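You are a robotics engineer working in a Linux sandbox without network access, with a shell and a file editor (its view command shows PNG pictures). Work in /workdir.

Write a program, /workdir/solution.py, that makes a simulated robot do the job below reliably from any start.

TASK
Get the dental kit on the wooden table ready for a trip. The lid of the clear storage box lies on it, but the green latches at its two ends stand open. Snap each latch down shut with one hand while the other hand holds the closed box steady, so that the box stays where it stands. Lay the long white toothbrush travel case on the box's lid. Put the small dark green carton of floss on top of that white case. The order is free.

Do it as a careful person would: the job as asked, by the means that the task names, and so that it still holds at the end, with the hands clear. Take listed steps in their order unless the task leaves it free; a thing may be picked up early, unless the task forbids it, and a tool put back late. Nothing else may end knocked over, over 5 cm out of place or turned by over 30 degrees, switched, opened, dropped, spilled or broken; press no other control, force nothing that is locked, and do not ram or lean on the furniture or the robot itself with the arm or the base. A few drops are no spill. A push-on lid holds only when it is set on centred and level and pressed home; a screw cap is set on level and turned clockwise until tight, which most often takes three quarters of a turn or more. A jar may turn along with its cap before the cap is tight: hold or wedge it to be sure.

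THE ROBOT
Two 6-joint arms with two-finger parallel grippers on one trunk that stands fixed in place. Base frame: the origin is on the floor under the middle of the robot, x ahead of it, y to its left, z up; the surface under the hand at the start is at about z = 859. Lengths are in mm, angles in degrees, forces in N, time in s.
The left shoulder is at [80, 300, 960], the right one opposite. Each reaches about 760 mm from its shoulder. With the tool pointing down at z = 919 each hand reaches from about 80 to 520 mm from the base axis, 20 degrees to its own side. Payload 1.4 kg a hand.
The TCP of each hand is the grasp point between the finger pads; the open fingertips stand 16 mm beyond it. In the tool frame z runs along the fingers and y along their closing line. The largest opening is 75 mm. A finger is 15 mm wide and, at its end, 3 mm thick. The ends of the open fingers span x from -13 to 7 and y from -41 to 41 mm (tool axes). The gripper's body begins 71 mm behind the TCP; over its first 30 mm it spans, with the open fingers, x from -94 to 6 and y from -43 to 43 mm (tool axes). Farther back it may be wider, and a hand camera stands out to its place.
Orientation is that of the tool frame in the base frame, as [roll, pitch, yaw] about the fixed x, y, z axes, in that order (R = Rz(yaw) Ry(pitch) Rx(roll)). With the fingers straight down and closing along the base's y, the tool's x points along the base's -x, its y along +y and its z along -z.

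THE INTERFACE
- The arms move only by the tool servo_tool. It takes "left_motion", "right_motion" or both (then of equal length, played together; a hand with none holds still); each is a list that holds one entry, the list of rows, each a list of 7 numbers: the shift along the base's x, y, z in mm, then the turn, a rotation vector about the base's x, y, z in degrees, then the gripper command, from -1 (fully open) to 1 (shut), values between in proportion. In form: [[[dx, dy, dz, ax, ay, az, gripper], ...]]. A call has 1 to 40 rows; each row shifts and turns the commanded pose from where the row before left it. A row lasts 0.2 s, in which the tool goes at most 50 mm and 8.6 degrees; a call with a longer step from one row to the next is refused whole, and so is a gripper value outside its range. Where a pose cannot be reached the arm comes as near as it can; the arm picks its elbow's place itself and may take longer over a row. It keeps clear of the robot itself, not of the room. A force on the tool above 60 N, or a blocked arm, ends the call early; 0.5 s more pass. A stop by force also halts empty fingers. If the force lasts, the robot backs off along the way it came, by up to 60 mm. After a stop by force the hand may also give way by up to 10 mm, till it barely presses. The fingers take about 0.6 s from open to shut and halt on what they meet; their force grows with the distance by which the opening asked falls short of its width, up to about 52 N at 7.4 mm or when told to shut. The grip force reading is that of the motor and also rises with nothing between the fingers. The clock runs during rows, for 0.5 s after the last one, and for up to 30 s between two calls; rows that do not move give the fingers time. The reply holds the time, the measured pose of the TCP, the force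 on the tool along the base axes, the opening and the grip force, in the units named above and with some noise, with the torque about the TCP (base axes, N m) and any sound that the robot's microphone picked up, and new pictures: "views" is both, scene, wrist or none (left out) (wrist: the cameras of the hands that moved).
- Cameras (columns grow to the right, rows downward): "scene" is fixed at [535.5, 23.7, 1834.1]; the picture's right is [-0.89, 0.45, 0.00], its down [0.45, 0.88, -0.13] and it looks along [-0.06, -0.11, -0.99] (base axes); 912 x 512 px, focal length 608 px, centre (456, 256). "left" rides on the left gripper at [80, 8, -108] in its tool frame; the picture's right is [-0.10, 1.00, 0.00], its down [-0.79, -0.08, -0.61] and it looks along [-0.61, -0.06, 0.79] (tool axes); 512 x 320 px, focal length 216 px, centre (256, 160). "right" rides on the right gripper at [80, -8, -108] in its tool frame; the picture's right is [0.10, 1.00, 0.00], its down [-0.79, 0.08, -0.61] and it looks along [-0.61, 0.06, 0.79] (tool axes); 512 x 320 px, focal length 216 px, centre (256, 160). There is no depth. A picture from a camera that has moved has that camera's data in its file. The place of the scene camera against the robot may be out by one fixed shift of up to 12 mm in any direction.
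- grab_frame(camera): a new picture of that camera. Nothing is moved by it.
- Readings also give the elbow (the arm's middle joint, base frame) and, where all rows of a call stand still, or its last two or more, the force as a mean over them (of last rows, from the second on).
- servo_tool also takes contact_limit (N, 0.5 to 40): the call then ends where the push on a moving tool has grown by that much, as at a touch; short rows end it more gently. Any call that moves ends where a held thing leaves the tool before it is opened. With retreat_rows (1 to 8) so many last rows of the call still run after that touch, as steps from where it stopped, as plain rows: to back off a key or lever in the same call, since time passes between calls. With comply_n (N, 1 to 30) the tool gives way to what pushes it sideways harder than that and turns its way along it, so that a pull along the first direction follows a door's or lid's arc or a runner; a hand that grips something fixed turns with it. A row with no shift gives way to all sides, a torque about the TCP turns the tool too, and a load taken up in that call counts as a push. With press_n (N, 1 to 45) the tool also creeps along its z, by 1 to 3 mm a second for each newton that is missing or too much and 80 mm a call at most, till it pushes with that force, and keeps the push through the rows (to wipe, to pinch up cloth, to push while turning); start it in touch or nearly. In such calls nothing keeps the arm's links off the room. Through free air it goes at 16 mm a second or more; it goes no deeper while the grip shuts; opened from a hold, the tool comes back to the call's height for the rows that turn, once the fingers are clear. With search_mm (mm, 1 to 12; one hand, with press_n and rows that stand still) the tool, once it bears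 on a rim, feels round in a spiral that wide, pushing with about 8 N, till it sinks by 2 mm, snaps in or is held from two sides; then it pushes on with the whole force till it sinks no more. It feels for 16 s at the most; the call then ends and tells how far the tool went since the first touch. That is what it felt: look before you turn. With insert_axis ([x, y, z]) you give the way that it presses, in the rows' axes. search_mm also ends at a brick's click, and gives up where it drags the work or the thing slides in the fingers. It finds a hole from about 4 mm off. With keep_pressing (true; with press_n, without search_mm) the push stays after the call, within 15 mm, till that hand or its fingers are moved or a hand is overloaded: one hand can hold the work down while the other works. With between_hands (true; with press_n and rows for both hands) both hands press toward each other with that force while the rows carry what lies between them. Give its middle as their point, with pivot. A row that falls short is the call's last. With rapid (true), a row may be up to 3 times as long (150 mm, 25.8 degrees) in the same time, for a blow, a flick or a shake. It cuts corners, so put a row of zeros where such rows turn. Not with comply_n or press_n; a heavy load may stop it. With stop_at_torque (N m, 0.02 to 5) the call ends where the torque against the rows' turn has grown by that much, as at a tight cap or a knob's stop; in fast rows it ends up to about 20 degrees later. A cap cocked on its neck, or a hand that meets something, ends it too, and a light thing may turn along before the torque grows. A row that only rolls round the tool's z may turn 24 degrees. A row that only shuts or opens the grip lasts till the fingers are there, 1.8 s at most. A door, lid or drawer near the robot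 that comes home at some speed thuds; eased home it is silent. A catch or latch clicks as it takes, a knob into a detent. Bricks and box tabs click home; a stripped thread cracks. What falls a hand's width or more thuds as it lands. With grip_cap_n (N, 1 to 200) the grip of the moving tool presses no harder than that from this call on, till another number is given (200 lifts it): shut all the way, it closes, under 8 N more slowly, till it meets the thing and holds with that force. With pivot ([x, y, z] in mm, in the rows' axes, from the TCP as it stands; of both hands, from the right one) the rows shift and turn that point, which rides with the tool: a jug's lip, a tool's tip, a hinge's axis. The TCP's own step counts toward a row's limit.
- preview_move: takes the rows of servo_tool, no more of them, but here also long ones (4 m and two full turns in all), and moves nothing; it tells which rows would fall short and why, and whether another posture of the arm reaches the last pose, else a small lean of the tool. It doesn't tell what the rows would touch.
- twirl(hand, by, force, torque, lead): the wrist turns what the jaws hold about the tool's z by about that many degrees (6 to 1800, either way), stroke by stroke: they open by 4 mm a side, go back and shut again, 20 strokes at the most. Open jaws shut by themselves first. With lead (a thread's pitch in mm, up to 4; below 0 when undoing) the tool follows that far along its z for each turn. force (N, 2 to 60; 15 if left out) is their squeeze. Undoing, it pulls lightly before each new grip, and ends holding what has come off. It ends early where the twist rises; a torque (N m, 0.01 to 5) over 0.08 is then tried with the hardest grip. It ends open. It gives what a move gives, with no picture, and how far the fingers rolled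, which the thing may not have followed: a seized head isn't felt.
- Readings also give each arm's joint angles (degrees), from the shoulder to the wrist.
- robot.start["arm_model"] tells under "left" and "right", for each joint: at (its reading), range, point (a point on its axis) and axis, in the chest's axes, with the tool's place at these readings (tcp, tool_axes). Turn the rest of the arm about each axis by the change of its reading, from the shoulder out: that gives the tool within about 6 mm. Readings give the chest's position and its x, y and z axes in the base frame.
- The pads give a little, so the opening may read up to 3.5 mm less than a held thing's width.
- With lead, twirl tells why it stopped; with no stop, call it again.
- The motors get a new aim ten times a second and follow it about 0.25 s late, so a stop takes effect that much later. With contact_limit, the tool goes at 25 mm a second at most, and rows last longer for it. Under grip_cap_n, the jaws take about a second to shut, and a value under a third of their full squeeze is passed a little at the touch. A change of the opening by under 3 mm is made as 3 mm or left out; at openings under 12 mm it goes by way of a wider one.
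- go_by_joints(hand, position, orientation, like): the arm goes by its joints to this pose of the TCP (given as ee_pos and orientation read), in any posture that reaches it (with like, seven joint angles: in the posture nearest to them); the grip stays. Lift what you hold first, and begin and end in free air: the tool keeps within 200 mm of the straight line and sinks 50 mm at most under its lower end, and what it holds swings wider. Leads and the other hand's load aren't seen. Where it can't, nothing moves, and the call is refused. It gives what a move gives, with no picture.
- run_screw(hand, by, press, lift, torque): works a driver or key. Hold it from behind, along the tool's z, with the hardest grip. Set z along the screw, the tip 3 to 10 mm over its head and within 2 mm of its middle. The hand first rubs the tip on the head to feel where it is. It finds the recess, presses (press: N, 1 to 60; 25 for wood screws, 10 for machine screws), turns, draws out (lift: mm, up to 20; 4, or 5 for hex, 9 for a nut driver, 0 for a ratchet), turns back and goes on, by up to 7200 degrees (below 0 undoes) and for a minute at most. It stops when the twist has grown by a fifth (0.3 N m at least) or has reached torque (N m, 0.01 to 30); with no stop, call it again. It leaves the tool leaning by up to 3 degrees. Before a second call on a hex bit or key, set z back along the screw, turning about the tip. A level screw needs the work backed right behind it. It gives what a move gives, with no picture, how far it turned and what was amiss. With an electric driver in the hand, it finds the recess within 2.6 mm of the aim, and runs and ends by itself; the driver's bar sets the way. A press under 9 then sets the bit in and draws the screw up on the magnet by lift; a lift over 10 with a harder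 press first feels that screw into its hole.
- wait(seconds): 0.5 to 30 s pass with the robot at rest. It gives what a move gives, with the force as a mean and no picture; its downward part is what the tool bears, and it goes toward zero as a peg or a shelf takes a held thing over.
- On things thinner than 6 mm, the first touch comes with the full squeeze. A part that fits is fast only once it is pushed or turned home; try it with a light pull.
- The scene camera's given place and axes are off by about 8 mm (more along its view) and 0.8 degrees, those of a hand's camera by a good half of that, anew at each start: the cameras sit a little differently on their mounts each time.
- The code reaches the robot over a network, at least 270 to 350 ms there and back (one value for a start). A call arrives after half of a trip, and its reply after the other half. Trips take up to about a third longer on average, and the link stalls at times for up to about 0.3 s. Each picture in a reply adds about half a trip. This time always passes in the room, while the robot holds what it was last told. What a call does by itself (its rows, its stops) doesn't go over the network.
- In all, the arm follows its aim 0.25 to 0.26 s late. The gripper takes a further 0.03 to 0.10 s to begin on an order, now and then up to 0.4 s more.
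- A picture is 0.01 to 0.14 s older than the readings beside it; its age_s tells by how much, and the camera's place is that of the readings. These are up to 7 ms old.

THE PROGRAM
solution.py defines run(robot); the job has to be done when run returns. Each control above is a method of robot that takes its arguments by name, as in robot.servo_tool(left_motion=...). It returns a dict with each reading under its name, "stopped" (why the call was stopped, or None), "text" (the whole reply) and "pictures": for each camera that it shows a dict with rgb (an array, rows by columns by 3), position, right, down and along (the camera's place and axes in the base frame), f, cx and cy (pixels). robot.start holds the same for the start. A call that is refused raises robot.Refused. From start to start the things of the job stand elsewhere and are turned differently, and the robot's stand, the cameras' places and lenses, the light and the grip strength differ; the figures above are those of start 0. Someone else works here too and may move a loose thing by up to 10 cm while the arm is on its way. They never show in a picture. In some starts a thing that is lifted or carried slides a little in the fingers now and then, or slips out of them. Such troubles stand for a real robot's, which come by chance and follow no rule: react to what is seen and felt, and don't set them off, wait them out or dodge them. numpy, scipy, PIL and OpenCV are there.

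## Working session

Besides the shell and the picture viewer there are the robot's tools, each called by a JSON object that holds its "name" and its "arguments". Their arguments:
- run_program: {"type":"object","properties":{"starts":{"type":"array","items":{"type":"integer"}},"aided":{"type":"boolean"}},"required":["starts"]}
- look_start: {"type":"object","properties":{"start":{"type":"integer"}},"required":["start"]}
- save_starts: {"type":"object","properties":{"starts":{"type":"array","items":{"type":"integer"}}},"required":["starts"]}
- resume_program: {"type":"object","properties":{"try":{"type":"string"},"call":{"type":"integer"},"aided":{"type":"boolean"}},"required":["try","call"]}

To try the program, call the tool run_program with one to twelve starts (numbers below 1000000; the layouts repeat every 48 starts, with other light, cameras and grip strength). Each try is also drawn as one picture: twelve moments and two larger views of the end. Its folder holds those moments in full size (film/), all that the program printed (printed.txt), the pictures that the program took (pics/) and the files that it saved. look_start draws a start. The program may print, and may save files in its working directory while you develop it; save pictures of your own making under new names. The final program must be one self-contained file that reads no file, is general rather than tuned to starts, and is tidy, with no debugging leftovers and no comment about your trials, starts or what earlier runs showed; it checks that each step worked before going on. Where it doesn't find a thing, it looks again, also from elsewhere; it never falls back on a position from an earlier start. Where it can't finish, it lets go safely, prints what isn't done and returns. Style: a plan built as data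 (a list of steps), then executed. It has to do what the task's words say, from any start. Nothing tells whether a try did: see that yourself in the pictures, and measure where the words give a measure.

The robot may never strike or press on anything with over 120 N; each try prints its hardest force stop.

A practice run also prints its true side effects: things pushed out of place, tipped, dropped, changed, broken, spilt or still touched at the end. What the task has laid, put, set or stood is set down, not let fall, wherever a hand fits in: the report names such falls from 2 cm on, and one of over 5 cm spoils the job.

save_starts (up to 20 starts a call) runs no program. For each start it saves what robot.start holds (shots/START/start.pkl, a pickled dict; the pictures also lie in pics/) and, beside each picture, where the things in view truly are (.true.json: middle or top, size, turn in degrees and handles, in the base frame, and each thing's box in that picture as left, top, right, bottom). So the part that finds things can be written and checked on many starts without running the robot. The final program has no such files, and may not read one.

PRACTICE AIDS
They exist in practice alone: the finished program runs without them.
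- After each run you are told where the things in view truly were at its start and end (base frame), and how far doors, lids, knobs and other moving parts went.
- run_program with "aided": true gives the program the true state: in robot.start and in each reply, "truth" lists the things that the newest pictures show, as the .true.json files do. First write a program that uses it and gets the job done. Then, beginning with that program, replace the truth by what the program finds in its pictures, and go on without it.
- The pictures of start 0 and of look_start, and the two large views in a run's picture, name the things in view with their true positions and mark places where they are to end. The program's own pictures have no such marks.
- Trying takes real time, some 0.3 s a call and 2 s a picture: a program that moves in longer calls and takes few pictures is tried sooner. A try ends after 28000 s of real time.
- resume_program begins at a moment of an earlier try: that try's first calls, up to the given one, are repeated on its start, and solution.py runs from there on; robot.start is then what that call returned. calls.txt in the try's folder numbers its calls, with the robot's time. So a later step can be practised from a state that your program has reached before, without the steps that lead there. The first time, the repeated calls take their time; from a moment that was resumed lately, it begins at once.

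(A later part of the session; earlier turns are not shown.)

```bash
cd /workdir && cat src/b_vision.py
```

```text
# ---------------------------------------------------------------- seeing

OUTLINE_POINTS = 56
WOOD = np.array([0.75, 0.60, 0.38])
# After balancing on the wood: the hue, the departures from it and the saturations at which likeness is 0 and 1.
COLOURS = dict(box=(76, (27, 15), (0.36, 0.58)), floss=(137, (42, 24), (0.28, 0.56)),
               shaded_floss=(112, (50, 34), (0.15, 0.35)),
               lozenges=(4, (18, 10), (0.58, 0.76)), tester=(44, (15, 7), (0.6, 0.76)))


def sample(image, pixels):
    """The image's values at pixels (..., 2) that lie between the grid's points."""
    flat = pixels.reshape(len(pixels), -1, 2).astype(np.float32)
    values = cv2.remap(image, flat, None, cv2.INTER_LINEAR, borderMode=cv2.BORDER_REPLICATE)
    return values.reshape(pixels.shape[:-1] + image.shape[2:])


def fill_hull(image, pixels, value):
    if len(pixels):
        hull = cv2.convexHull(np.clip(pixels * 8, -8e4, 8e4).astype(np.int32))
        cv2.fillConvexPoly(image, hull, value, shift=3)


def match(evidence, outlines, rim):
    """At each pixel: how well the evidence fills these outlines, laid around it, and ends there."""
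    half = np.minimum(abs(np.vstack(outlines)).max(0) + rim + 1, 400).astype(int)
    inside = np.zeros(2 * half[::-1] + 1, np.float32)
    for outline in outlines:
        fill_hull(inside, outline + half, 1)
    around = cv2.dilate(inside, cv2.getStructuringElement(cv2.MORPH_ELLIPSE, (2 * rim + 1,) * 2)) - inside
    kernel = 0.6 * inside / (inside.sum() + 1) - 0.4 * around / (around.sum() + 1)
    return cv2.filter2D(evidence, -1, kernel, borderType=cv2.BORDER_CONSTANT)


class Shot:
    """A picture with the readings at its time, and how much each pixel looks like each thing."""

    def __init__(self, camera, picture, joints, openings):
        self.camera, self.joints, self.openings = camera, joints, openings
        self.origin = np.array(picture["position"])
        self.axes = Rotation.from_matrix(np.c_[picture["right"], picture["down"], picture["along"]]).as_matrix()
        self.focal, self.middle = picture["f"], np.array([picture["cx"], picture["cy"]]) - 0.5
        rgb = cv2.GaussianBlur(np.asarray(picture["rgb"], np.float32) / 255, (0, 0), 0.6)
        hue, saturation, value = cv2.split(cv2.cvtColor(rgb, cv2.COLOR_RGB2HSV))
        wood = rgb[(abs(hue - 39) < 17) & (abs(saturation - 0.55) < 0.2) & (value > 0.3)]
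        if len(wood) > 2000:
            rgb *= WOOD / np.median(wood[wood[:, 0] >= np.median(wood[:, 0])], 0)
        hue, saturation, value = cv2.split(cv2.cvtColor(rgb, cv2.COLOR_RGB2HSV))
        self.tones = np.sqrt(rgb)
        self.likeness = {}
        for name, (middle, departures, saturations) in COLOURS.items():
            like = (ramp(abs((hue - middle + 180) % 360 - 180), *departures) * ramp(saturation, *saturations)
                    * ramp(value, 0.04, 0.1))
            self.likeness[name] = cv2.morphologyEx(like, cv2.MORPH_CLOSE, np.ones((5, 5)))
        shaded = 0.42 * self.likeness.pop("shaded_floss") * ramp(value, 0.58, 0.45)
        self.likeness["floss"] = np.maximum(self.likeness["floss"], shaded)
        self.likeness["case"] = ramp(saturation, 0.42, 0.25) * ramp(value, 0.25, 0.42)
        if camera == "scene":
            self.likeness["case"] *= 0.5 + 0.5 * ramp(value, 0.62, 0.8)
        self.likeness["fingers"] = ramp(value, 0.42, 0.24)


@dataclass
class Thing:
    support: str = "table"      # the table, another thing or a hand
    attitude: np.ndarray = field(default_factory=lambda: np.eye(3))


@dataclass
class Fit:
    share: float                # of the visible outline that lies on edges in the picture
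    weakest: float              # the same of the whole outline, for the part that has least of it
    cover: float                # how much of the thing's colour there is inside it
    surprise: float             # squared standard deviations from what was believed
    mean: np.ndarray
    covariance: np.ndarray

    def good(self, share=0.58, cover=0.22):
        return bool(self.share > share and self.cover > cover and self.surprise < 30)

    def merit(self):
        return self.share - 0.01 * self.surprise


class World:
    """What is believed about the things, the cameras and the joints. Methods that take a state
    work on stacks of states as well."""

    def __init__(self, arms, shots):
        self.arms, self.things, self.mounts = arms, {}, {}
        sizes = dict(table=1, scene=8, **{name: 1 for name in LATCH_END}, **{name: 9 for name in SIZES})
        for hand in HANDS:
            sizes.update({hand: 8, hand + " joints": 6, hand + " slack": 6})
        sizes["shade"] = 1
        ends = np.cumsum(list(sizes.values()))
        self.at = {name: np.arange(end - size, end) for (name, size), end in zip(sizes.items(), ends)}
        self.mean, self.covariance = np.zeros(ends[-1]), np.zeros((ends[-1], ends[-1]))
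        self.assume(self.at["table"], TABLE_HEIGHT, 8)
        # A camera's errors: shift, turn, focal length, and the pixels by which outlines swell.
        self.assume(self.at["scene"], 0, [10, 10, 12, 0.7, 0.7, 0.7, 0.005, 0.4])
        for name, size in SIZES.items():
            self.assume(self.at[name][6:], size, np.array(size) * (0.01 if name == "box" else 0.025))
        for name in LATCH_END:
            self.assume(self.at[name], 90, 3)
        for hand, arm in arms.items():
            shot = shots[hand]
            q = shot.joints[hand]
            tcp, axes = arm.pose(q)
            self.mounts[hand] = (shot.origin - tcp) @ axes, axes.T @ shot.axes
            self.assume(self.at[hand], 0, [3.5, 3.5, 3.5, 0.5, 0.5, 0.5, 0.008, 0.4])
            # The joints are off by degrees, yet together they move the tool by millimetres only.
            lever = (arm.pose(q + np.eye(6))[0] - tcp) / 9
            block = np.ix_(*[self.at[hand + " joints"]] * 2)
            self.covariance[block] = np.linalg.inv(np.diag(np.array([1, 2.5, 3, 3.5, 2, 2]) ** -2) + lever @ lever.T)

    def assume(self, index, mean, deviation):
        """Start some entries of the state afresh."""
        self.mean[index] = mean
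        self.covariance[index] = self.covariance[:, index] = 0
        self.covariance[index, index] = np.square(deviation)

    def get(self, name, state=None):
        return (self.mean if state is None else state)[..., self.at[name]]

    def joint_error(self, hand, state=None):
        return self.get(hand + " joints", state) + self.get(hand + " slack", state)

    def top(self, name, state=None):
        if name == "table":
            return self.get(name, state)[..., 0]
        values = self.get(name, state)
        return self.top(self.things[name].support, state) + values[..., 2] + values[..., 8]

    def block(self, name, state=None, joints=None):
        """Middle of the foot, axes and size of a thing; of a held one in the tool frame, unless joints are given."""
        thing, values = self.things[name], self.get(name, state)
        origin, axes = values[..., :3], spin(values[..., 3:6]) @ thing.attitude
        if thing.support not in HANDS:
            origin = origin + self.top(thing.support, state)[..., None] * Z
        elif joints:
            tcp, tool = self.tool(thing.support, joints, state)
            origin, axes = tcp + apply(tool, origin), tool @ axes
        return origin, axes, values[..., 6:]

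    def tool(self, hand, joints, state=None):
        return self.arms[hand].pose(joints[hand] + self.joint_error(hand, state))

    def hinge(self, latch, state=None):
        """A latch's hinge: its middle, and axes with x along it, y away from the box and z up."""
        origin, axes, size = self.block("box", state)
        axes = axes * [LATCH_END[latch], LATCH_END[latch], 1]
        return origin + apply(axes, size * [0, 0.5, 1] - [0, *HINGE_INSET]), axes

    def plate(self, latch, angle):
        """The block of a latch that stands open by this angle."""
        (origin, axes), (low, high) = self.hinge(latch), np.array(LATCH_PLATE)
        axes = axes @ rot(X, angle - 90)
        return origin + axes @ [0, (low[1] + high[1]) / 2, low[2]], axes, high - low

    def obstacles(self, but=()):
        """Blocks around all that lies about, by name."""
        blocks = {name: self.block(name) for name, thing in self.things.items() if thing.support not in HANDS}
        if "box" in blocks:
            blocks.update({latch: self.plate(latch, self.get(latch)[0]) for latch in LATCH_END})
        return {name: block for name, block in blocks.items() if name not in but}

    def beneath(self, name, places):
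        """What a thing would lie on at each of these places."""
        supports = np.full(places.shape[:-1], "table")
        for below in takewhile(name.__ne__, ("box", "case")):
            if below in self.obstacles():
                origin, axes, size = self.block(below)
                supports[(abs((places - origin)[..., :2] @ axes[:2, :2]) < size[:2] / 2).all(-1)] = below
        return supports

    def lay(self, name, support, place, yaw, doubt):
        """Believe that a thing lies on a support, at about this place and turn."""
        self.things[name] = Thing(support, rot(Z, yaw))
        self.assume(self.at[name][:6], [*place[:2], 0, 0, 0, 0], [doubt, doubt, 0.5, 0.3, 0.3, min(doubt, 10)])

    def hold(self, name, hand, joints):
        """Believe that a thing is held midway between the fingers."""
        (origin, axes, _), (tcp, tool) = self.block(name), self.tool(hand, joints)
        foot, axes = (origin - tcp) @ tool, tool.T @ axes
        across = axes[:, abs(axes[1]).argmax()]
        foot[1] -= foot @ across / across[1]
        self.things[name] = Thing(hand, axes)
        self.assume(self.at[name][:6], [*foot, 0, 0, 0], [2, 1, 2, 3, 3, 3])

    def doubt(self, name, deviation):
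        """Allow for a thing having shifted and turned by about this much."""
        index = self.at[name][:6]
        self.covariance[index, index] += np.square(deviation)

    def points(self, part, shot, state=None):
        """The corners of a part; of a finger, the line that the hand's camera sees as its outline."""
        if part in LATCH_END:
            origin, axes = self.hinge(part, state)
            return placed(corners(*LATCH_PLATE), origin, axes @ rot(X, self.get(part, state)[..., 0] - 90))
        if part in SIZES:
            origin, axes, size = self.block(part, state, shot.joints)
            return placed((BAR if part == "case" else BRICK) * size[..., None, :], origin, axes)
        z, back, front, thick = FINGER.T
        line = np.vstack([np.c_[front, thick, z][-2::-1], np.c_[back, 0 * z, z][:-3]])
        line = (line + Y * shot.openings[shot.camera] / 2) * [1, 1 if part == "finger A" else -1, 1]
        return placed(line, *self.tool(shot.camera, shot.joints, state))

    def camera(self, shot, state=None):
        error = self.get(shot.camera, state)
        origin, axes = self.mounts.get(shot.camera, (shot.origin, shot.axes))
        origin, axes = origin + error[..., :3], spin(error[..., 3:6]) @ axes
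        if shot.camera in HANDS:
            tcp, tool = self.tool(shot.camera, shot.joints, state)
            origin, axes = tcp + apply(tool, origin), tool @ axes
        return origin, axes, shot.focal * (1 + error[..., 6])

    def project(self, points, shot, state=None):
        """Pixels and depths of points."""
        origin, axes, focal = self.camera(shot, state)
        local = (points - origin[..., None, :]) @ axes
        return local[..., :2] / np.maximum(local[..., 2:], 5) * focal[..., None, None] + shot.middle, local[..., 2]

    def clear_of_robot(self, shot):
        """1 where no part of the robot may be in the picture, else 0."""
        clear = np.zeros(shot.tones.shape[:2], np.float32)
        clear[3:-3, 3:-3] = 1
        rays = unit(np.vstack([corners((-1, -1, -1), (1, 1, 1)), np.eye(3), -np.eye(3)]))
        for hand, arm in self.arms.items():
            groups = hand_balls(shot.openings[hand])
            centres, radii = arm.balls(shot.joints[hand] + self.joint_error(hand), np.vstack(groups))
            shells = centres[:, None] + rays * (1.1 * radii + (1.5 if hand == shot.camera else 10))[:, None, None]
            *pieces, links = np.split(shells, np.cumsum([len(group) for group in groups]))
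            pieces = pieces[:3] if hand == shot.camera else pieces + [links[k:k + 2] for k in range(len(links) - 1)]
            for piece in pieces:
                pixels, depth = self.project(piece.reshape(-1, 3), shot)
                fill_hull(clear, pixels[depth > 10], 0)
        return clear

    def clear_view(self, part, shot):
        """1 where nothing may stand before the part in the picture, else 0."""
        if part.startswith("finger"):
            return np.ones(shot.tones.shape[:2], np.float32)
        clear, eye = self.clear_of_robot(shot), self.camera(shot)[0]
        middle = self.points(part, shot).mean(0)
        for other in [*self.things, *(LATCH_END if "box" in self.things else ())]:
            points = self.points(other, shot)
            if other == "box" and part in LATCH_END:
                points = points - 12 * Z
            origin, axes, _ = self.obstacles()[other] if other in LATCH_END else self.block(other, None, shot.joints)
            local = (points - origin) @ axes
            nearest = origin + axes @ np.clip((middle - origin) @ axes, local.min(0), local.max(0))
            if other != part and (eye - nearest) @ (nearest - middle) > 0:
                pixels, depth = self.project(points, shot)
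                fill_hull(clear, pixels if depth.max() > 10 else [], 0)
        return clear

    def outline(self, part, shot, state):
        """Evenly spread places on a part's outline: their weights on its points, pixels and outward normals."""
        pixels, depth = self.project(self.points(part, shot, state), shot, state)
        if part.startswith("finger"):
            first, second = np.arange(len(pixels) - 1), np.arange(1, len(pixels))
        else:
            first = cv2.convexHull(pixels.astype(np.float32), returnPoints=False).ravel()
            second = np.roll(first, -1)
        sides = pixels[second] - pixels[first]
        run = np.r_[0, np.cumsum(norm(sides))]
        way = (np.arange(OUTLINE_POINTS) + 0.5) / OUTLINE_POINTS * run[-1]
        k = np.searchsorted(run, way) - 1
        share = ((way - run[k]) / norm(sides)[k])[:, None]
        weights = np.eye(len(pixels))[first[k]] * (1 - share) + np.eye(len(pixels))[second[k]] * share
        places, normals = weights @ pixels, unit(sides[k])[:, ::-1] * [1, -1]
        normals *= np.sign(((places - pixels.mean(0)) * normals).sum())
        weights = weights / np.maximum(depth, 5)
        return weights / weights.sum(1, keepdims=True), places, normals

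    def likely_shift(self, part, colour, shot, clear, states):
        """The shift in the picture that lays the part on its colour, within what the belief allows."""
        pixels = self.project(self.points(part, shot, states), shot, states)[0]
        middle = np.clip(pixels[0].mean(0), 0, np.array(clear.shape[::-1]) - 1).round()
        moves = (pixels[1:] - pixels[0]).mean(1) / 1e-3
        precision = np.linalg.inv(moves.T @ moves + 2 * np.eye(2))
        score = match((2 * shot.likeness[colour] - 1) * clear, [pixels[0] - middle], 5)
        shifts = np.dstack(np.meshgrid(*map(np.arange, clear.shape[::-1]))) - middle
        far = ((shifts @ precision) * shifts).sum(-1)
        return shifts.reshape(-1, 2)[np.argmax(score - 0.012 * far - (far > 25))]

    @staticmethod
    def edges(places, normals, reach, colour, shot, clear):
        """Along each normal the best edge that has the colour inside: its pixel, whether one was found,
        and whether the place is in view."""
        steps = np.arange(-reach - 3, reach + 3.1, 0.5)
        lines = places[:, None] + steps[:, None] * normals[:, None]
        strip = lines[:, :, None] + (normals[:, ::-1] * [1, -1])[:, None, None] * np.array([[-1], [0], [1]])
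        tones, likeness = sample(shot.tones, strip).mean(2), sample(shot.likeness[colour], strip).mean(2)
        k = np.arange(6, len(steps) - 6)
        inside, outside = (np.mean([likeness[:, k + side * d] for d in (3, 4, 5, 6)], 0) for side in (-1, 1))
        slope = norm(tones[:, k + 2] - tones[:, k - 2])
        score = slope * (0.2 + 0.2 * ramp(inside, 0.1, 0.5) + 0.6 * ramp(inside - outside, 0.05, 0.5))
        score *= ramp(inside - outside, -0.3, -0.05)
        best = (score * (1 - 0.4 * (steps[k] / reach) ** 2)).argmax(1)
        near = abs(np.arange(len(k)) - best[:, None]) <= 3
        peak = np.take_along_axis(score, best[:, None], 1)
        weights = over(score - 0.6 * peak) * near + 1e-9
        found = places + normals * (weights @ steps[k] / weights.sum(1))[:, None]
        in_view = sample(clear, np.stack([places - 2 * normals, places + 2 * normals], 1)).min(1) > 0.9
        return found, in_view & (peak[:, 0] > 0.03) & (sample(clear, found[:, None])[:, 0] > 0.9), in_view

    def fit(self, name, shot, offset=0):
        """The belief as it would be with this thing's outline in this picture; None if that is out of view.
        The search for the outline starts offset pixels beside its likeliest place."""
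        parts = dict(box=list(LATCH_END), fingers=["finger A", "finger B"]).get(name, [name])
        self.assume(self.at["shade"], 0, 1.2 * (name == "case"))    # which takes a rim off a round thing's outline
        values, vectors = np.linalg.eigh(self.covariance)
        root = (vectors * np.sqrt(over(values))).T
        nudges = np.vstack([np.zeros(len(root)), 1e-3 * root])
        views = {}
        for part in parts:
            if self.project(self.points(part, shot), shot)[1].min() > 15:
                clear = self.clear_view(part, shot)
                if sample(clear, self.outline(part, shot, self.mean)[1][:, None]).mean() > 0.3:
                    views[part] = clear, self.likely_shift(part, name, shot, clear, self.mean + nudges) + offset
        if not views:
            return None
        change = np.zeros(len(root))
        for turn, (reach, tolerance) in enumerate(((7, 4), (6, 2.5), (4, 1.5), (3, 1))):
            targets = []
            for part, (clear, shift) in views.items():
                weights, places, normals = self.outline(part, shot, self.mean + change @ root)
                found, valid, in_view = self.edges(places + shift * (turn == 0), normals, reach, name, shot, clear)
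                targets.append((part, weights[in_view], normals[in_view], found[in_view], valid[in_view]))
            valid = np.concatenate([target[-1] for target in targets])
            if len(valid) < 12:
                return None
            for _ in range(3):
                states, misses, noise = self.mean + change @ root + nudges, [], []
                for part, weights, normals, found, _ in targets:
                    pixels, depth = self.project(weights @ self.points(part, shot, states), shot, states)
                    scale = shot.focal / np.maximum(depth[0], 15)
                    swell = self.get(shot.camera, states)[:, 7:] - self.get("shade", states) * scale
                    misses.append(((pixels - found) * normals).sum(-1) + swell)
                    noise.append(np.hypot(1.0, 0.6 * scale))
                misses = np.hstack(misses) / np.concatenate(noise)
                slopes = (misses[1:] - misses[0]) / 1e-3
                trust = 0.4 * valid / (1 + (misses[0] / tolerance) ** 2) ** 2
                information = (slopes * trust) @ slopes.T + np.eye(len(root))
                change -= np.linalg.solve(information, slopes @ (trust * misses[0]) + change)
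        mean, colours = self.mean + change @ root, [0]
        for part, (clear, _) in views.items():
            inside = np.zeros_like(clear)
            fill_hull(inside, self.outline(part, shot, mean)[1], 1)
            colours.extend(shot.likeness[name][inside * clear > 0])
        hits = valid & (abs(misses[0]) < 1.3)
        owners = np.repeat(list(views), [len(target[-1]) for target in targets])
        return Fit(hits.mean(), min(hits[owners == part].sum() for part in parts) / OUTLINE_POINTS, np.mean(colours),
                   change @ change, mean, root.T @ np.linalg.solve(information, root))

    def loose_fits(self, name, shot):
        """Good fits, each after its merit, for a thing that has shifted a little or,
        seen from near, lies on another face."""
        before, held, fits = (self.mean, self.covariance), self.things[name].support in HANDS, []
        shows_face = name != "box" and shot.camera in HANDS and not held
        for handicap, assumed in self.variants(name)[:None if shows_face else 1]:
            self.mean, self.covariance = before[0].copy(), before[1].copy()
            self.assume(*assumed)
            self.doubt(name, (7, 0, 6, 3, 12, 3) if held else (20, 20, 0, 0, 0, 10))
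            fit = self.fit(name, shot)
            if fit and (fit.good(0.85) if handicap > 0 else fit.good()):
                fits.append((fit.merit() - handicap, fit))
        self.mean, self.covariance = before
        return fits

    def confirm(self, name, shot, may_have_moved=False):
        """Take in a thing's outline. True if it is about where believed, False if not, None if the view is too poor."""
        fit = self.fit(name, shot)
        if fit and fit.share < 0.72 and shot.camera in HANDS:
            others = (self.fit(name, shot, offset) for offset in ((5, 0), (-5, 0), (0, 5), (0, -5)))
            fit = next((other for other in others if other and other.good() and other.share > 0.78), fit)
        if fit and may_have_moved:
            fit = max([(fit.merit() + 0.06, fit), *self.loose_fits(name, shot)], key=lambda entry: entry[0])[1]
        if not (fit and fit.good()):
            return False if fit and not fit.good(0.4, 0.1) else None
        if name in self.obstacles() and self.things[name].support != self.beneath(name, self.get(name, fit.mean)[:3]):
            return False
        self.mean, self.covariance = fit.mean, fit.covariance
        return True

    def observe(self, shot, loose=()):
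        """Take in a picture, last of all the things that may have moved; tells of each what confirm tells."""
        if shot.camera in HANDS:
            self.assume(self.at[shot.camera + " slack"], 0, [0.25, 0.25, 0.3, 0.4, 0.4, 0.4])
            if shot.openings[shot.camera] > 70:
                self.confirm("fingers", shot)
        names = sorted(self.things, key=lambda name: (name in loose and name != "box", list(SIZES).index(name)))
        return {name: self.confirm(name, shot, name in loose) for name in names}

    def candidates(self, name, support, shot, yaws):
        """The likeliest places and turns of a thing on a support, from the picture seen as if from above."""
        cell = 3
        self.lay(name, support, (0, 0), 0, 0)
        shapes = [self.points(part, shot) for part in (LATCH_END if name == "box" else [name])]
        grid = np.dstack(np.broadcast_arrays(*np.meshgrid(np.arange(200, 950, cell), np.arange(-600, 600, cell)),
                                             np.mean(shapes, (0, 1))[2]))
        pixels, depth = self.project(grid, shot)
        evidence = sample((2 * shot.likeness[name] - 1) * self.clear_of_robot(shot), pixels) * (depth > 20)
        scores = np.array([match(evidence, [(shape @ rot(Z, yaw).T)[:, :2] / cell for shape in shapes], 4)
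                           for yaw in yaws])
        score, found = scores.max(0), []
        grazing = unit(self.camera(shot)[0] - grid)[..., 2] < 0.45
        score[grazing | (self.beneath(name, grid) != support)] = 0
        for _ in range(3):
            index = np.unravel_index(score.argmax(), score.shape)
            if score[index] > (0.45 if shot.camera in HANDS else 0.3):
                found.append((score[index], grid[index], yaws[scores[(slice(None), *index)].argmax()]))
            score[norm(grid - grid[index]) < 40] = 0
        return found

    def variants(self, name):
        """Ways in which a thing may be now, the believed one first: a handicap, and what to assume."""
        variants = [(0, ([], 0, 0))]
        if name == "box":
            index = np.concatenate([self.at[latch] for latch in LATCH_END])
            variants += [(0.1, (index, angles, 20)) for angles in product((10, 80), repeat=2)]
        if name in CARRIED:
            small, middle, long = np.sort(self.get(name)[6:])
            faces = [(middle, long, small), (small, long, middle), (small, middle, long)][:3 if long < 70 else 2]
            variants += [(0.15 if size[2] > small else -0.1, (self.at[name][6:], size, 0.7))
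                         for size in faces if size[2] != self.get(name)[8]]
        return variants

    def find(self, name, shot):
        """Search a picture for a thing, wherever and however it lay before."""
        before = best = self.mean.copy(), self.covariance.copy(), dict(self.things)
        last_yaw = heading(self.block(name)[1][:, 0]) if name in self.things else 0
        variants, turns, best_score = self.variants(name), [0], 0
        if shot.camera in HANDS:
            turns = range(0, 180, 30) if max(SIZES[name]) < 70 else (0, -10, 10)
        for support in ["table"] + [below for below in RAISED.get(name, ()) if below in self.obstacles()]:
            self.mean, self.covariance = before[0].copy(), before[1].copy()
            candidates = self.candidates(name, support, shot, last_yaw + np.arange(-90, 90, 6))
            for (score, place, yaw), (handicap, assumed), turn in product(candidates, variants, turns):
                self.mean, self.covariance = before[0].copy(), before[1].copy()
                self.assume(*assumed)
                self.lay(name, support, place, yaw + turn, 60)
                fit = self.fit(name, shot)
                if fit and fit.good() and fit.share > 0.68 and fit.weakest > 0.27 and fit.cover > 0.46:
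                    score += fit.merit() + 0.5 * fit.cover - handicap
                    if score > best_score:
                        best_score, best = score, (fit.mean, fit.covariance, dict(self.things))
        self.mean, self.covariance, self.things = best
        return best_score > 0
```

```bash
cd /workdir && cat src/c_motion.py
```

```text
# ---------------------------------------------------------------- choosing poses

ROUGH_HAND = np.array([(0, 0, 4, 14), (-12, 0, -22, 28), (-22, 0, -66, 40), (-68, 36, -66, 34), (-68, -36, -66, 34),
                       (-44, 0, -122, 38), (40, 0, -122, 20), (88, 0, -119, 28)], float)
ELBOW_ROOM = np.r_[np.zeros(len(ROUGH_HAND) + 4), 10, 20, 30, 30, 20]   # which the robot keeps free of the other arm
TRUNK = np.array([20.0, 0, 700]), np.eye(3), np.array([240.0, 900, 220])
FIRM_PUSH, FIRM_HOLD = (0, -32, -6.4), (0, 19, -44)    # the forces that poses are chosen for, in a hinge's axes
TIP_HALF = np.array([5.3, 1.5, 2])     # half the size of a fingertip
PICK_BACKOFF = (90, 35, 0)      # along the fingers: the far look, the near look, the grasp


def leaning(rows):
    """Tool axes from rows of (lean about x, lean about y, roll)."""
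    return spin(rows[..., :3] * [1, 1, 0]) @ rot(Z, rows[..., 2]) @ DOWN


@dataclass
class Latching:
    """How the hands share the work on a latch."""
    latch: str
    pusher: str
    holder: str
    finger: int                 # 0 for both together, 1 or -1 for one of the open ones
    push: np.ndarray            # the pusher's leaning and its shift along the hinge
    hold: np.ndarray            # the holder's leaning and its place from the hinge

    def uprightness(self):
        return -leaning(self.push)[2, 2]


class Planner:
    """Chooses true joint angles that reach a goal with room to spare."""

    def __init__(self, world):
        self.world, self.arms = world, world.arms
        self.wariness = 0       # further room between the arms

    def strain(self, hand, q, margin=8):
        """Cost of coming near the joints' limits."""
        arm, reading = self.arms[hand], q - self.world.joint_error(hand)
        left = np.minimum(reading - arm.low, arm.high - reading)
        return (0.1 * over(margin - left) ** 2 + 20 * over(-left)).sum(-1)

    def gaps(self, hand, q, balls, but=()):
        """The arm's distance from the table, from the robot's trunk and from each thing."""
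        centres, radii = self.arms[hand].balls(q, balls)
        distances = [centres[..., 2] - self.world.top("table")]
        distances += [block_distance(centres, block) for block in (TRUNK, *self.world.obstacles(but).values())]
        return np.stack([(distance - radii).min(-1) for distance in distances], -1)

    def arm_gap(self, hand, q, other_q):
        own, own_radii = self.arms[hand].balls(q, ROUGH_HAND)
        other, radii = self.arms[OTHER[hand]].balls(other_q, ROUGH_HAND)
        between = cdist(own.reshape(-1, 3), other.reshape(-1, 3)) - np.resize(radii + ELBOW_ROOM, other.size // 3)
        return (between.min(-1).reshape(own.shape[:-1]) - own_radii - ELBOW_ROOM).min(-1) - self.wariness

    def crowding(self, hand, q, balls, but=()):
        """Cost of a working pose near the table or near things; the fingertips may go nearer than the rest."""
        tips = balls[:, 2] > -20
        near, rest = self.gaps(hand, q, balls[tips], but), self.gaps(hand, q, balls[~tips], but)
        return (over(9 - near[..., 1:]) ** 2).sum(-1) + 0.5 * (over(12 - rest) ** 2).sum(-1)

    def load(self, hand, opening):
        """The balls of a hand together with points over what it holds."""
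        balls = hand_balls(opening)
        for name, thing in self.world.things.items():
            if thing.support == hand:
                origin, axes, size = self.world.block(name)
                points = np.vstack([BRICK * size * [1, share, 1] for share in (0.15, 0.45, 0.75, 1)])
                balls.append(np.c_[placed(points, origin, axes), np.zeros(len(points))])
        return np.vstack(balls)

    def route(self, hand, start, goal, opening, other_q):
        """A smooth path of joint angles that keeps away from the things and from the other arm."""
        arm, balls = self.arms[hand], self.load(hand, opening)
        way, error = np.linspace(0, 1, 15)[:, None], self.world.joint_error(hand)
        line = start + (arm.within_reach(goal - error) + error - start) * way ** 2 * (3 - 2 * way)

        def paths(rows):
            return line + 3 * way * (1 - way) * ((1 - way) * rows[..., None, :6] + way * rows[..., None, 6:])

        def gaps(q):
            return np.concatenate([self.gaps(hand, q, balls), self.arm_gap(hand, q, other_q)[..., None]], -1)

        def cost(rows):
            q = paths(rows)
            length = norm(np.diff(arm.pose(q)[0], axis=-2)) + 2 * norm(np.diff(q, axis=-2))
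            return (over(wanted - gaps(q)) ** 2).sum((-1, -2)) + self.strain(hand, q).sum(-1) + 0.5 * length.sum(-1)

        free, tcp = gaps(line), arm.pose(line)[0]
        wanted = np.minimum(32, np.minimum(*(free[k] + 0.35 * norm(tcp - tcp[k])[:, None] for k in (0, -1))))
        if (free > wanted - 3).all():
            return line
        path = paths(minimise(cost, np.zeros(12), np.tile([25, 35, 35, 35, 25, 25], 2), 240, 10)[0])
        if (gaps(path) < np.minimum(free[[0, -1]].min(0), 5) - 4).any():
            raise Trouble(f"no free way for the {hand} hand")
        return path

    def getting_clear(self, hand, start, opening, room):
        """A short path that takes a hand, and what it holds, so far from the table and from all things."""
        arm, balls, way = self.arms[hand], self.load(hand, opening), np.linspace(0.25, 1, 4)[:, None]
        tcp, axes = arm.pose(start)
        wanted = room - over(room - self.gaps(hand, start, balls)) * (1 - way)

        def cost(ends):
            there, turned = arm.pose(ends)
            gaps = self.gaps(hand, start + (ends - start)[:, None] * way, balls)
            return ((over(wanted - gaps) ** 2).sum((1, 2)) + (norm((there - tcp) * [2, 2, 1]) / 6) ** 2
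                    + 3000 * ((turned - axes) ** 2).sum((1, 2)) + 10 * self.strain(hand, ends))

        return start + (minimise(cost, start, np.full(6, 18), 800, 12)[0] - start) * way

    def view(self, hand, points, other_q, distance, seen_from=()):
        """A pose from which the hand's camera has these points in view, away from earlier viewpoints."""
        arm, (mount, mount_axes) = self.arms[hand], self.world.mounts[hand]

        def cost(q):
            tcp, axes = arm.pose(q)
            eye = tcp + axes @ mount
            local = (points - eye[:, None]) @ axes @ mount_axes
            across, down = np.degrees([abs(np.arctan2(local[..., 0], local[..., 2])),
                                       np.arctan2(local[..., 1], local[..., 2])])
            hidden = over(across, 42) + over(abs(down), 30) + over(np.minimum(down + 9, 34 - across + 0.4 * down))
            sight = eye - points.mean(0)
            return ((hidden ** 2).mean(-1) + ((norm(sight) - distance) / 20) ** 2 + 40 * (1 - unit(sight)[:, 2])
                    + sum(over(160 - norm(eye - earlier)) ** 2 / 300 for earlier in seen_from) + self.strain(hand, q, 12)
                    + (over(65 - self.gaps(hand, q, self.load(hand, 75))) ** 2).sum(-1)
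                    + over(60 - self.arm_gap(hand, q, other_q)) ** 2 + 15 * (1 + axes[:, 2, 2]) + (q[:, 5] / 50) ** 2)

        return minimise(cost, [20, 15, 85, 30, 90, 0], [45, 50, 55, 52, 45, 100])[0]

    def latch_stroke(self, hand, latch, finger, rows, depth=20, overshoot=0):
        """Joint angles that take a fingertip from above an open latch round with it till it is down.
        rows: leaning and shift along the hinge."""
        origin, axes = self.world.hinge(latch)
        tool = leaning(rows)[..., None, :, :]
        way = np.array([(0, 16, 30), (0, 16, 30), (0, 17, 10), (0, 16.5, -6), (0, 14, 3 - depth),
                        (0, LATCH_PLATE[1][2] - overshoot, -depth)])
        tips = origin + (way + rows[..., None, 3:] * X) @ axes.T
        tips[..., :1, :] += 22 * (Z - tool[..., 2])
        corner = fingertip(finger) - TIP_HALF * np.tanh(4 * axes[:, 1] @ tool)
        return self.arms[hand].solve(tips - apply(tool, corner), tool)

    def lid_touch(self, hand, latch, rows):
        """Joint angles that bring the shut fingertips down on the lid; rows: leaning and place from the hinge."""
        origin, axes = self.world.hinge(latch)
        tool = leaning(rows)[..., None, :, :]
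        tips = origin + rows[..., None, 3:] @ axes.T[:2] + np.outer(np.array([40, 18, 0]) + HINGE_INSET[1] + 3, Z)
        return self.arms[hand].solve(tips - tool @ fingertip(0), tool)

    def touch_cost(self, hand, latch, finger, q, force):
        """Cost of strokes q that end with a fingertip, and nothing else, pushing on the box."""
        arm, balls, tip = self.arms[hand], np.vstack(hand_balls(75 * abs(finger))), fingertip(finger)
        tcp, tool = arm.pose(q[:, -1])
        centres = placed(balls[:, :3], tcp, tool)
        origin, axes, size = self.world.block("box")
        tub, lid = (origin, axes, size - 10 * Y), (origin + (size[2] - 11) * Z, axes, np.r_[size[:2] + [10, 0], 11])
        from_box = np.minimum(block_distance(centres, tub), block_distance(centres, lid)) - balls[:, 3]
        from_latch = block_distance(centres, self.world.plate(latch, 0)) - balls[:, 3]
        higher = centres[..., 2] - (tcp + tool @ tip)[:, 2:]
        too_near = np.maximum(np.minimum(0.12 * norm(balls[:, :3] - tip) - 1, 10) - from_box,
                              np.minimum(0.2 * higher - 0.5, 10) - from_latch)
        return (self.strain(hand, q).max(-1) + 0.2 * self.strain(hand, arm.pushing(q[:, -1], tip, force), 3)
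                + 100 * over(arm.wind_up(q[:, -1], tip, force), 0.7) ** 2
                + 3 * over(too_near).max(-1) ** 2 + 15 * (1 + tool[:, 2, 2])
                + self.crowding(hand, q[:, -1], balls, ("box", latch)))

    def latch_push(self, hand, latch, finger, other_q):
        """The best way for this finger to push a latch, leaving room for the other arm: cost and row."""
        force = self.world.hinge(latch)[1] @ FIRM_PUSH

        def cost(rows):
            q = self.latch_stroke(hand, latch, finger, rows)
            return (self.touch_cost(hand, latch, finger, q, force) + (rows[:, 3] / 12) ** 2 + 5 * abs(finger)
                    + 0.15 * over(50 - self.arm_gap(hand, q[:, ::5], other_q)).max(-1))

        return minimise(cost, np.zeros(4), [85, 85, 180, 24], 3000, 10)[::-1]

    def box_hold(self, hand, latch, line, other_q, other_aim):
        """The best way to hold the box against a push at this place along the hinge: cost and row.
        The other arm goes through other_q and is commanded as far as other_aim."""
        force = self.world.hinge(latch)[1] @ FIRM_HOLD

        def cost(rows):
            q = self.lid_touch(hand, latch, rows)
            aim, up = self.arms[hand].pushing(q[:, -1], fingertip(0), force), leaning(rows)[:, 2]
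            return (self.touch_cost(hand, latch, 0, q, force) + 0.02 * over(20 - self.arm_gap(hand, aim, other_aim)) ** 2
                    + 0.3 * over(30 - self.arm_gap(hand, q[:, ::2], other_q)).max(-1) ** 2
                    + 1000 * (over(abs(up[:, 1]), 0.4) ** 2 + over(-up[:, 0], 0.1) ** 2)    # both pads' ends are to bear
                    + ((rows[:, 3] - line) / 12) ** 2 + ((rows[:, 4] + 165) / 30) ** 2)

        return minimise(cost, [0, 0, 0, 0, -155], [65, 65, 180, 50, 65], 3000)[::-1]

    def latching(self, latch):
        """The best way to share a latch between the hands."""
        force, ways = self.world.hinge(latch)[1] @ FIRM_PUSH, []
        for pusher, holder in OTHER.items():
            unhindered = self.lid_touch(holder, latch, self.box_hold(holder, latch, 0, PARKED, PARKED)[1])[-1]
            (cost, push), finger = min(((self.latch_push(pusher, latch, finger, unhindered), finger)
                                        for finger in (0, 1, -1)), key=lambda way: way[0][0])
            stroke = self.latch_stroke(pusher, latch, finger, push)
            aim = self.arms[pusher].pushing(stroke[-1], fingertip(finger), force)
            hold_cost, hold = self.box_hold(holder, latch, push[3], stroke[[0, 2, -1]], aim)
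            ways.append((cost + 0.5 * hold_cost, Latching(latch, pusher, holder, finger, push, hold)))
        return min(ways, key=lambda way: way[0])[1]

    def setting_down(self, hand, target, grip, rows, heights, tilt=0):
        """Joint angles that hold a thing at these heights over a target, its far side tilted up by so much.
        grip: the thing's foot and axes in the tool frame; rows: (across, along, turn) on the target."""
        origin, axes, size = self.world.block(target)
        tool = rot(Z, heading(axes[:, 0]) + rows[..., 2]) @ np.swapaxes(grip[1], -1, -2)
        tool = rot(unit(np.cross(origin - self.arms[hand].base, Z)), tilt) @ tool
        tcp = origin + rows[..., :2] @ axes.T[:2] + size[2] * Z - apply(tool, grip[0])
        return self.arms[hand].solve(tcp[..., None, :] + np.outer(heights, Z), tool[..., None, :, :])

    def setting_cost(self, hand, name, target, grip, rows, balls):
        q = self.setting_down(hand, target, grip, rows, (30, 0))
        cost = self.strain(hand, q).max(-1) + self.crowding(hand, q[:, 1], balls[balls[:, 2] < -20], (name,))
        askew = abs((rows[:, 2] + 90) % 180 - 90)
        if target != "box":
            return cost + (askew / 25) ** 2 + (rows[:, 1] / 15) ** 2
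        origin, axes, _ = self.world.block(target)
        from_other = norm((origin + rows[:, :2] @ axes.T[:2] - self.arms[OTHER[hand]].base)[:, :2])
        return (cost + (askew / 12) ** 2 + (rows[:, 0] / 10) ** 2 + (rows[:, 1] / 10) ** 2
                + (over(from_other, 540) / 20) ** 2)

    def setting(self, hand, name, target):
        """The best row for setting down what the hand holds."""
        origin, axes, size = self.world.block(name)
        balls = np.vstack(hand_balls(min(abs(axes[1]) @ size + 20, 75)))
        return minimise(lambda rows: self.setting_cost(hand, name, target, (origin, axes), rows, balls),
                        [0, 0, 0], LEEWAY[target], 1000)[0]

    def lowering(self, hand, name, target, row, heights):
        """Joint angles that hold what is in the hand over its target, as level as the arm's reach allows."""
        tilts = np.arange(0, 12, 0.5)
        ways = self.setting_down(hand, target, self.world.block(name), row, heights, tilts)
        return ways[np.argmin(self.strain(hand, ways).max(-1) + tilts ** 2 / 2)]

    def grip(self, name, quarter, rows):
        """A thing's foot and axes in the tool frame, and the opening that goes round it.
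        rows: (tilt about the closing line, roll and turn against the thing, shift along the gripped faces)."""
        size = self.world.block(name)[2]
        tool = rot(Z, 90 * quarter + rows[..., 2]) @ rot(X, rows[..., 1]) @ rot(Y, rows[..., 0]) @ DOWN
        opening = min(size[1 - quarter % 2] + SPARE_OPENING[name], 75)
        height = 4.5 + 5.5 * abs(tool[..., 2, 0]) + over(opening / 2 * abs(tool[..., 2, 1]), 2.5)
        middle = rows[..., 3:4] * rot(Z, 90 * quarter)[:, 0] + size[2] / 2 * Z
        tip = middle + tool[..., 2] * ((height - size[2] / 2) / tool[..., 2, 2])[..., None]
        axes = np.swapaxes(tool, -1, -2)
        return (FINGER[0, 0] * Z - apply(axes, tip), axes), opening

    def taking(self, hand, name, grip):
        """Joint angles that approach a thing and end with it at this place in the tool frame."""
        origin, axes, _ = self.world.block(name)
        tool = (axes @ np.swapaxes(grip[1], -1, -2))[..., None, :, :]
        return self.arms[hand].solve(origin - apply(tool, grip[0][..., None, :] + np.outer(PICK_BACKOFF, Z)), tool)

    def transfer(self, hand, name, target, quarter):
        """The best grasp from one side that also lets the hand set the thing on its target: cost and row."""
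        length = self.world.block(name)[2][quarter % 2]

        def cost(rows):
            grip, opening = self.grip(name, quarter, rows)
            balls, q = np.vstack(hand_balls(opening)), self.taking(hand, name, grip)
            return (self.strain(hand, q).max(-1) + self.crowding(hand, q, balls, (name,)).max(-1)
                    + self.crowding(hand, q[:, 2], balls[balls[:, 2] < -70])
                    + self.setting_cost(hand, name, target, grip, rows[:, 4:], balls)
                    + ((rows[:, :4] / [18, 2, 3, length / 16]) ** 2).sum(-1) + opening / 2.5)

        def best(skew, handicap):
            row, least = minimise(cost, np.zeros(7), [55, skew, skew, 0.3 * length, *LEEWAY[target]], 2400, 10)
            return least + handicap, row

        return min(best(0, 0), best(20, 25), key=lambda way: way[0]) if name in FRAIL else best(20, 0)


# ---------------------------------------------------------------- moving

class Body:
    """Drives the arms by joint angles; keeps the newest readings, and whether the last move made a click."""
    FRICTION = np.array([0.17, 0.73, 0.45, 0.32, 0.3, 0.24])    # degrees by which a moving joint trails

    def __init__(self, robot):
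        self.robot, self.clicked = robot, False
        self.arms = {hand: Arm(hand, robot.start) for hand in HANDS}
        shots = self.read(robot.start)
        self.world = World(self.arms, shots)
        for hand in HANDS:
            self.world.observe(shots[hand])
        self.command, self.adrift = dict(self.joints), []
        self.aim = dict.fromkeys(HANDS, 75)
        self.lead = {hand: np.zeros(6) for hand in HANDS}

    def read(self, reply):
        self.joints = {hand: np.delete(np.array(reply[hand + "_joint angles"], float), 2) for hand in HANDS}
        self.openings = {hand: reply[hand + "_gripper_width"] for hand in HANDS}
        self.squeezes = {hand: reply[hand + "_grasp_force"] for hand in HANDS}
        self.clicked |= any(line.startswith("heard") and "click" in line for line in reply["text"].splitlines())
        return {camera: Shot(camera, picture, self.joints, self.openings)
                for camera, picture in (reply.get("pictures") or {}).items()}

    def true(self, hand):
        return self.joints[hand] + self.world.joint_error(hand)

    def place(self, hand):
        return self.arms[hand].pose(self.true(hand))[0]

    def tip(self, hand, finger):
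        tcp, axes = self.arms[hand].pose(self.true(hand))
        return tcp + axes @ fingertip(finger)

    def holds(self, hand):
        return self.openings[hand] > 8 and self.squeezes[hand] > 0.6

    def anchor(self, hand):
        """Rows are relative, so after a stop the commanded pose has to be made known again."""
        tcp, axes = self.arms[hand].pose(self.command[hand])
        angles = Rotation.from_matrix(axes).as_euler("xyz", degrees=True)
        try:
            reply = self.robot.go_by_joints(hand=hand, position=tcp.tolist(), orientation=angles.tolist(),
                                            like=np.insert(self.command[hand], 2, 0).tolist())
        except self.robot.Refused:
            return
        self.read(reply)
        if reply["stopped"]:
            self.command[hand] = self.joints[hand]
        else:
            self.adrift.remove(hand)

    def drive(self, commands, step=30, rest=0, and_back=False, patience=3, **options):
        """Send the hands through lists of commanded joint angles, by at most step mm a row, and rest for some rows."""
        for hand in list(self.adrift):
            self.anchor(hand)
        self.clicked = False
        paths = {hand: np.vstack([self.command[hand], np.clip(path, self.arms[hand].low - [0, 0, 4, 0, 0, 0] + 0.5,
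                                                              self.arms[hand].high - 0.5)])
                 for hand, path in commands.items()}

        def rows(hand, q):
            tcp, axes = self.arms[hand].pose(q)
            turns = Rotation.from_matrix(axes[1:] @ np.swapaxes(axes[:-1], 1, 2)).as_rotvec()
            return np.c_[np.diff(tcp, axis=0), np.degrees(turns), np.full(len(turns), 1 - self.aim[hand] / 37.5)]

        def play(pieces):
            motions = {hand + "_motion": [rows(hand, q).tolist()] for hand, q in pieces.items()}
            reply = self.robot.servo_tool(**motions, **options)
            return reply, self.read(reply)

        def along(path, marks):
            return np.stack([np.interp(marks, np.arange(len(path)), column) for column in path.T], -1)

        count = len(next(iter(paths.values())))
        marks = np.linspace(0, count - 1, 20 * count - 19)
        fine = np.array([rows(hand, along(path, marks)) for hand, path in paths.items()])
        need = np.maximum(norm(fine[..., :3]) / step, norm(fine[..., 3:6]) / min(7.5, step / 2)).max(0)
        run = np.r_[0, np.cumsum(need + 1e-9)]
        marks = np.interp(np.linspace(0, run[-1], int(run[-1]) + 2), run, marks)
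        marks = np.r_[marks, [marks[-1]] * rest, marks[-2::-1] if and_back else []]
        for first in range(0, len(marks) - 1, 40):
            pieces = {hand: along(path, marks[first:first + 41]) for hand, path in paths.items()}
            reply, shots = play(pieces)
            short = re.search(r"out of reach\D*(\d*)", reply["text"])
            if short and and_back and not reply["stopped"]:     # the hands still press, and have to ease off together
                play({hand: q[int(short[1] or 1)::-1] for hand, q in pieces.items()})
            if reply["stopped"] or short:
                self.command.update({hand: self.joints[hand] for hand in paths})
                self.adrift += [hand for hand in paths if hand not in self.adrift]
                if patience and "left the tool" in reply["text"] and all(map(self.holds, paths)):
                    # A light hold may seem lost for a moment: go on from here.
                    ahead = {hand: path[norm(path - self.joints[hand]).argmin():] for hand, path in paths.items()}
                    return self.drive(ahead, step, rest, patience=patience - 1, **options)
                raise Trouble(f"a move ended early ({reply['stopped'] or 'out of reach'})")
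            self.command.update({hand: q[-1] for hand, q in pieces.items()})
        return shots

    def follow(self, hand, path, step=30, within=None):
        """Move through true joint angles, then correct till within so many mm."""
        arm, correction = self.arms[hand], 0
        path = arm.within_reach(np.atleast_2d(path) - self.world.joint_error(hand))
        for _ in range(3):
            commands, last = [], self.joints[hand]
            for q in path:
                moving = abs(q - last) > 0.08
                self.lead[hand] = lead = np.where(moving, np.sign(q - last) * self.FRICTION, self.lead[hand])
                commands += ([] if commands else [last + lead]) + [q + lead + correction]
                last = np.where(moving, q, last)
            self.drive({hand: commands}, step, rest=1)
            if within is None or norm(arm.pose(path[-1])[0] - arm.pose(self.joints[hand])[0]) < within:
                return
            path, correction = path[-1:], correction + 0.5 * (path[-1] - self.joints[hand])

    def wind_up(self, hand, finger, force):
        return self.arms[hand].wind_up(self.joints[hand], fingertip(finger), force)

    def pressing(self, hand, finger, force, utmost=0.65):
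        """The command under which a fingertip pushes on what it touches, within this share of the widest lead."""
        force = force / max(1, self.wind_up(hand, finger, force) / utmost)
        return {hand: [self.arms[hand].pushing(self.joints[hand], fingertip(finger), force)]}

    def fingers(self, hand, opening, **options):
        self.aim[hand] = min(opening, 75)
        self.drive({hand: [self.command[hand]]}, rest=3, **options)

    def pinch(self, hand, width):
        """Close the fingers on a frail thing, a millimetre farther each time, till they just hold it.
        They are exact only in moves of several millimetres, asked a little short of a whole number."""
        for _ in range(8):
            self.fingers(hand, min(self.openings[hand], width + 2) + 7)
            with suppress(Trouble):     # so light a touch may come and go, which ends the call
                self.fingers(hand, self.openings[hand] - 7.7)
            if self.squeezes[hand] >= PINCH_FORCE:
                return

    def shoot(self, camera):
        hand = camera if camera in HANDS else HANDS[0]
        return self.drive({hand: [self.command[hand]]}, views="wrist" if camera in HANDS else "scene")[camera]
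```

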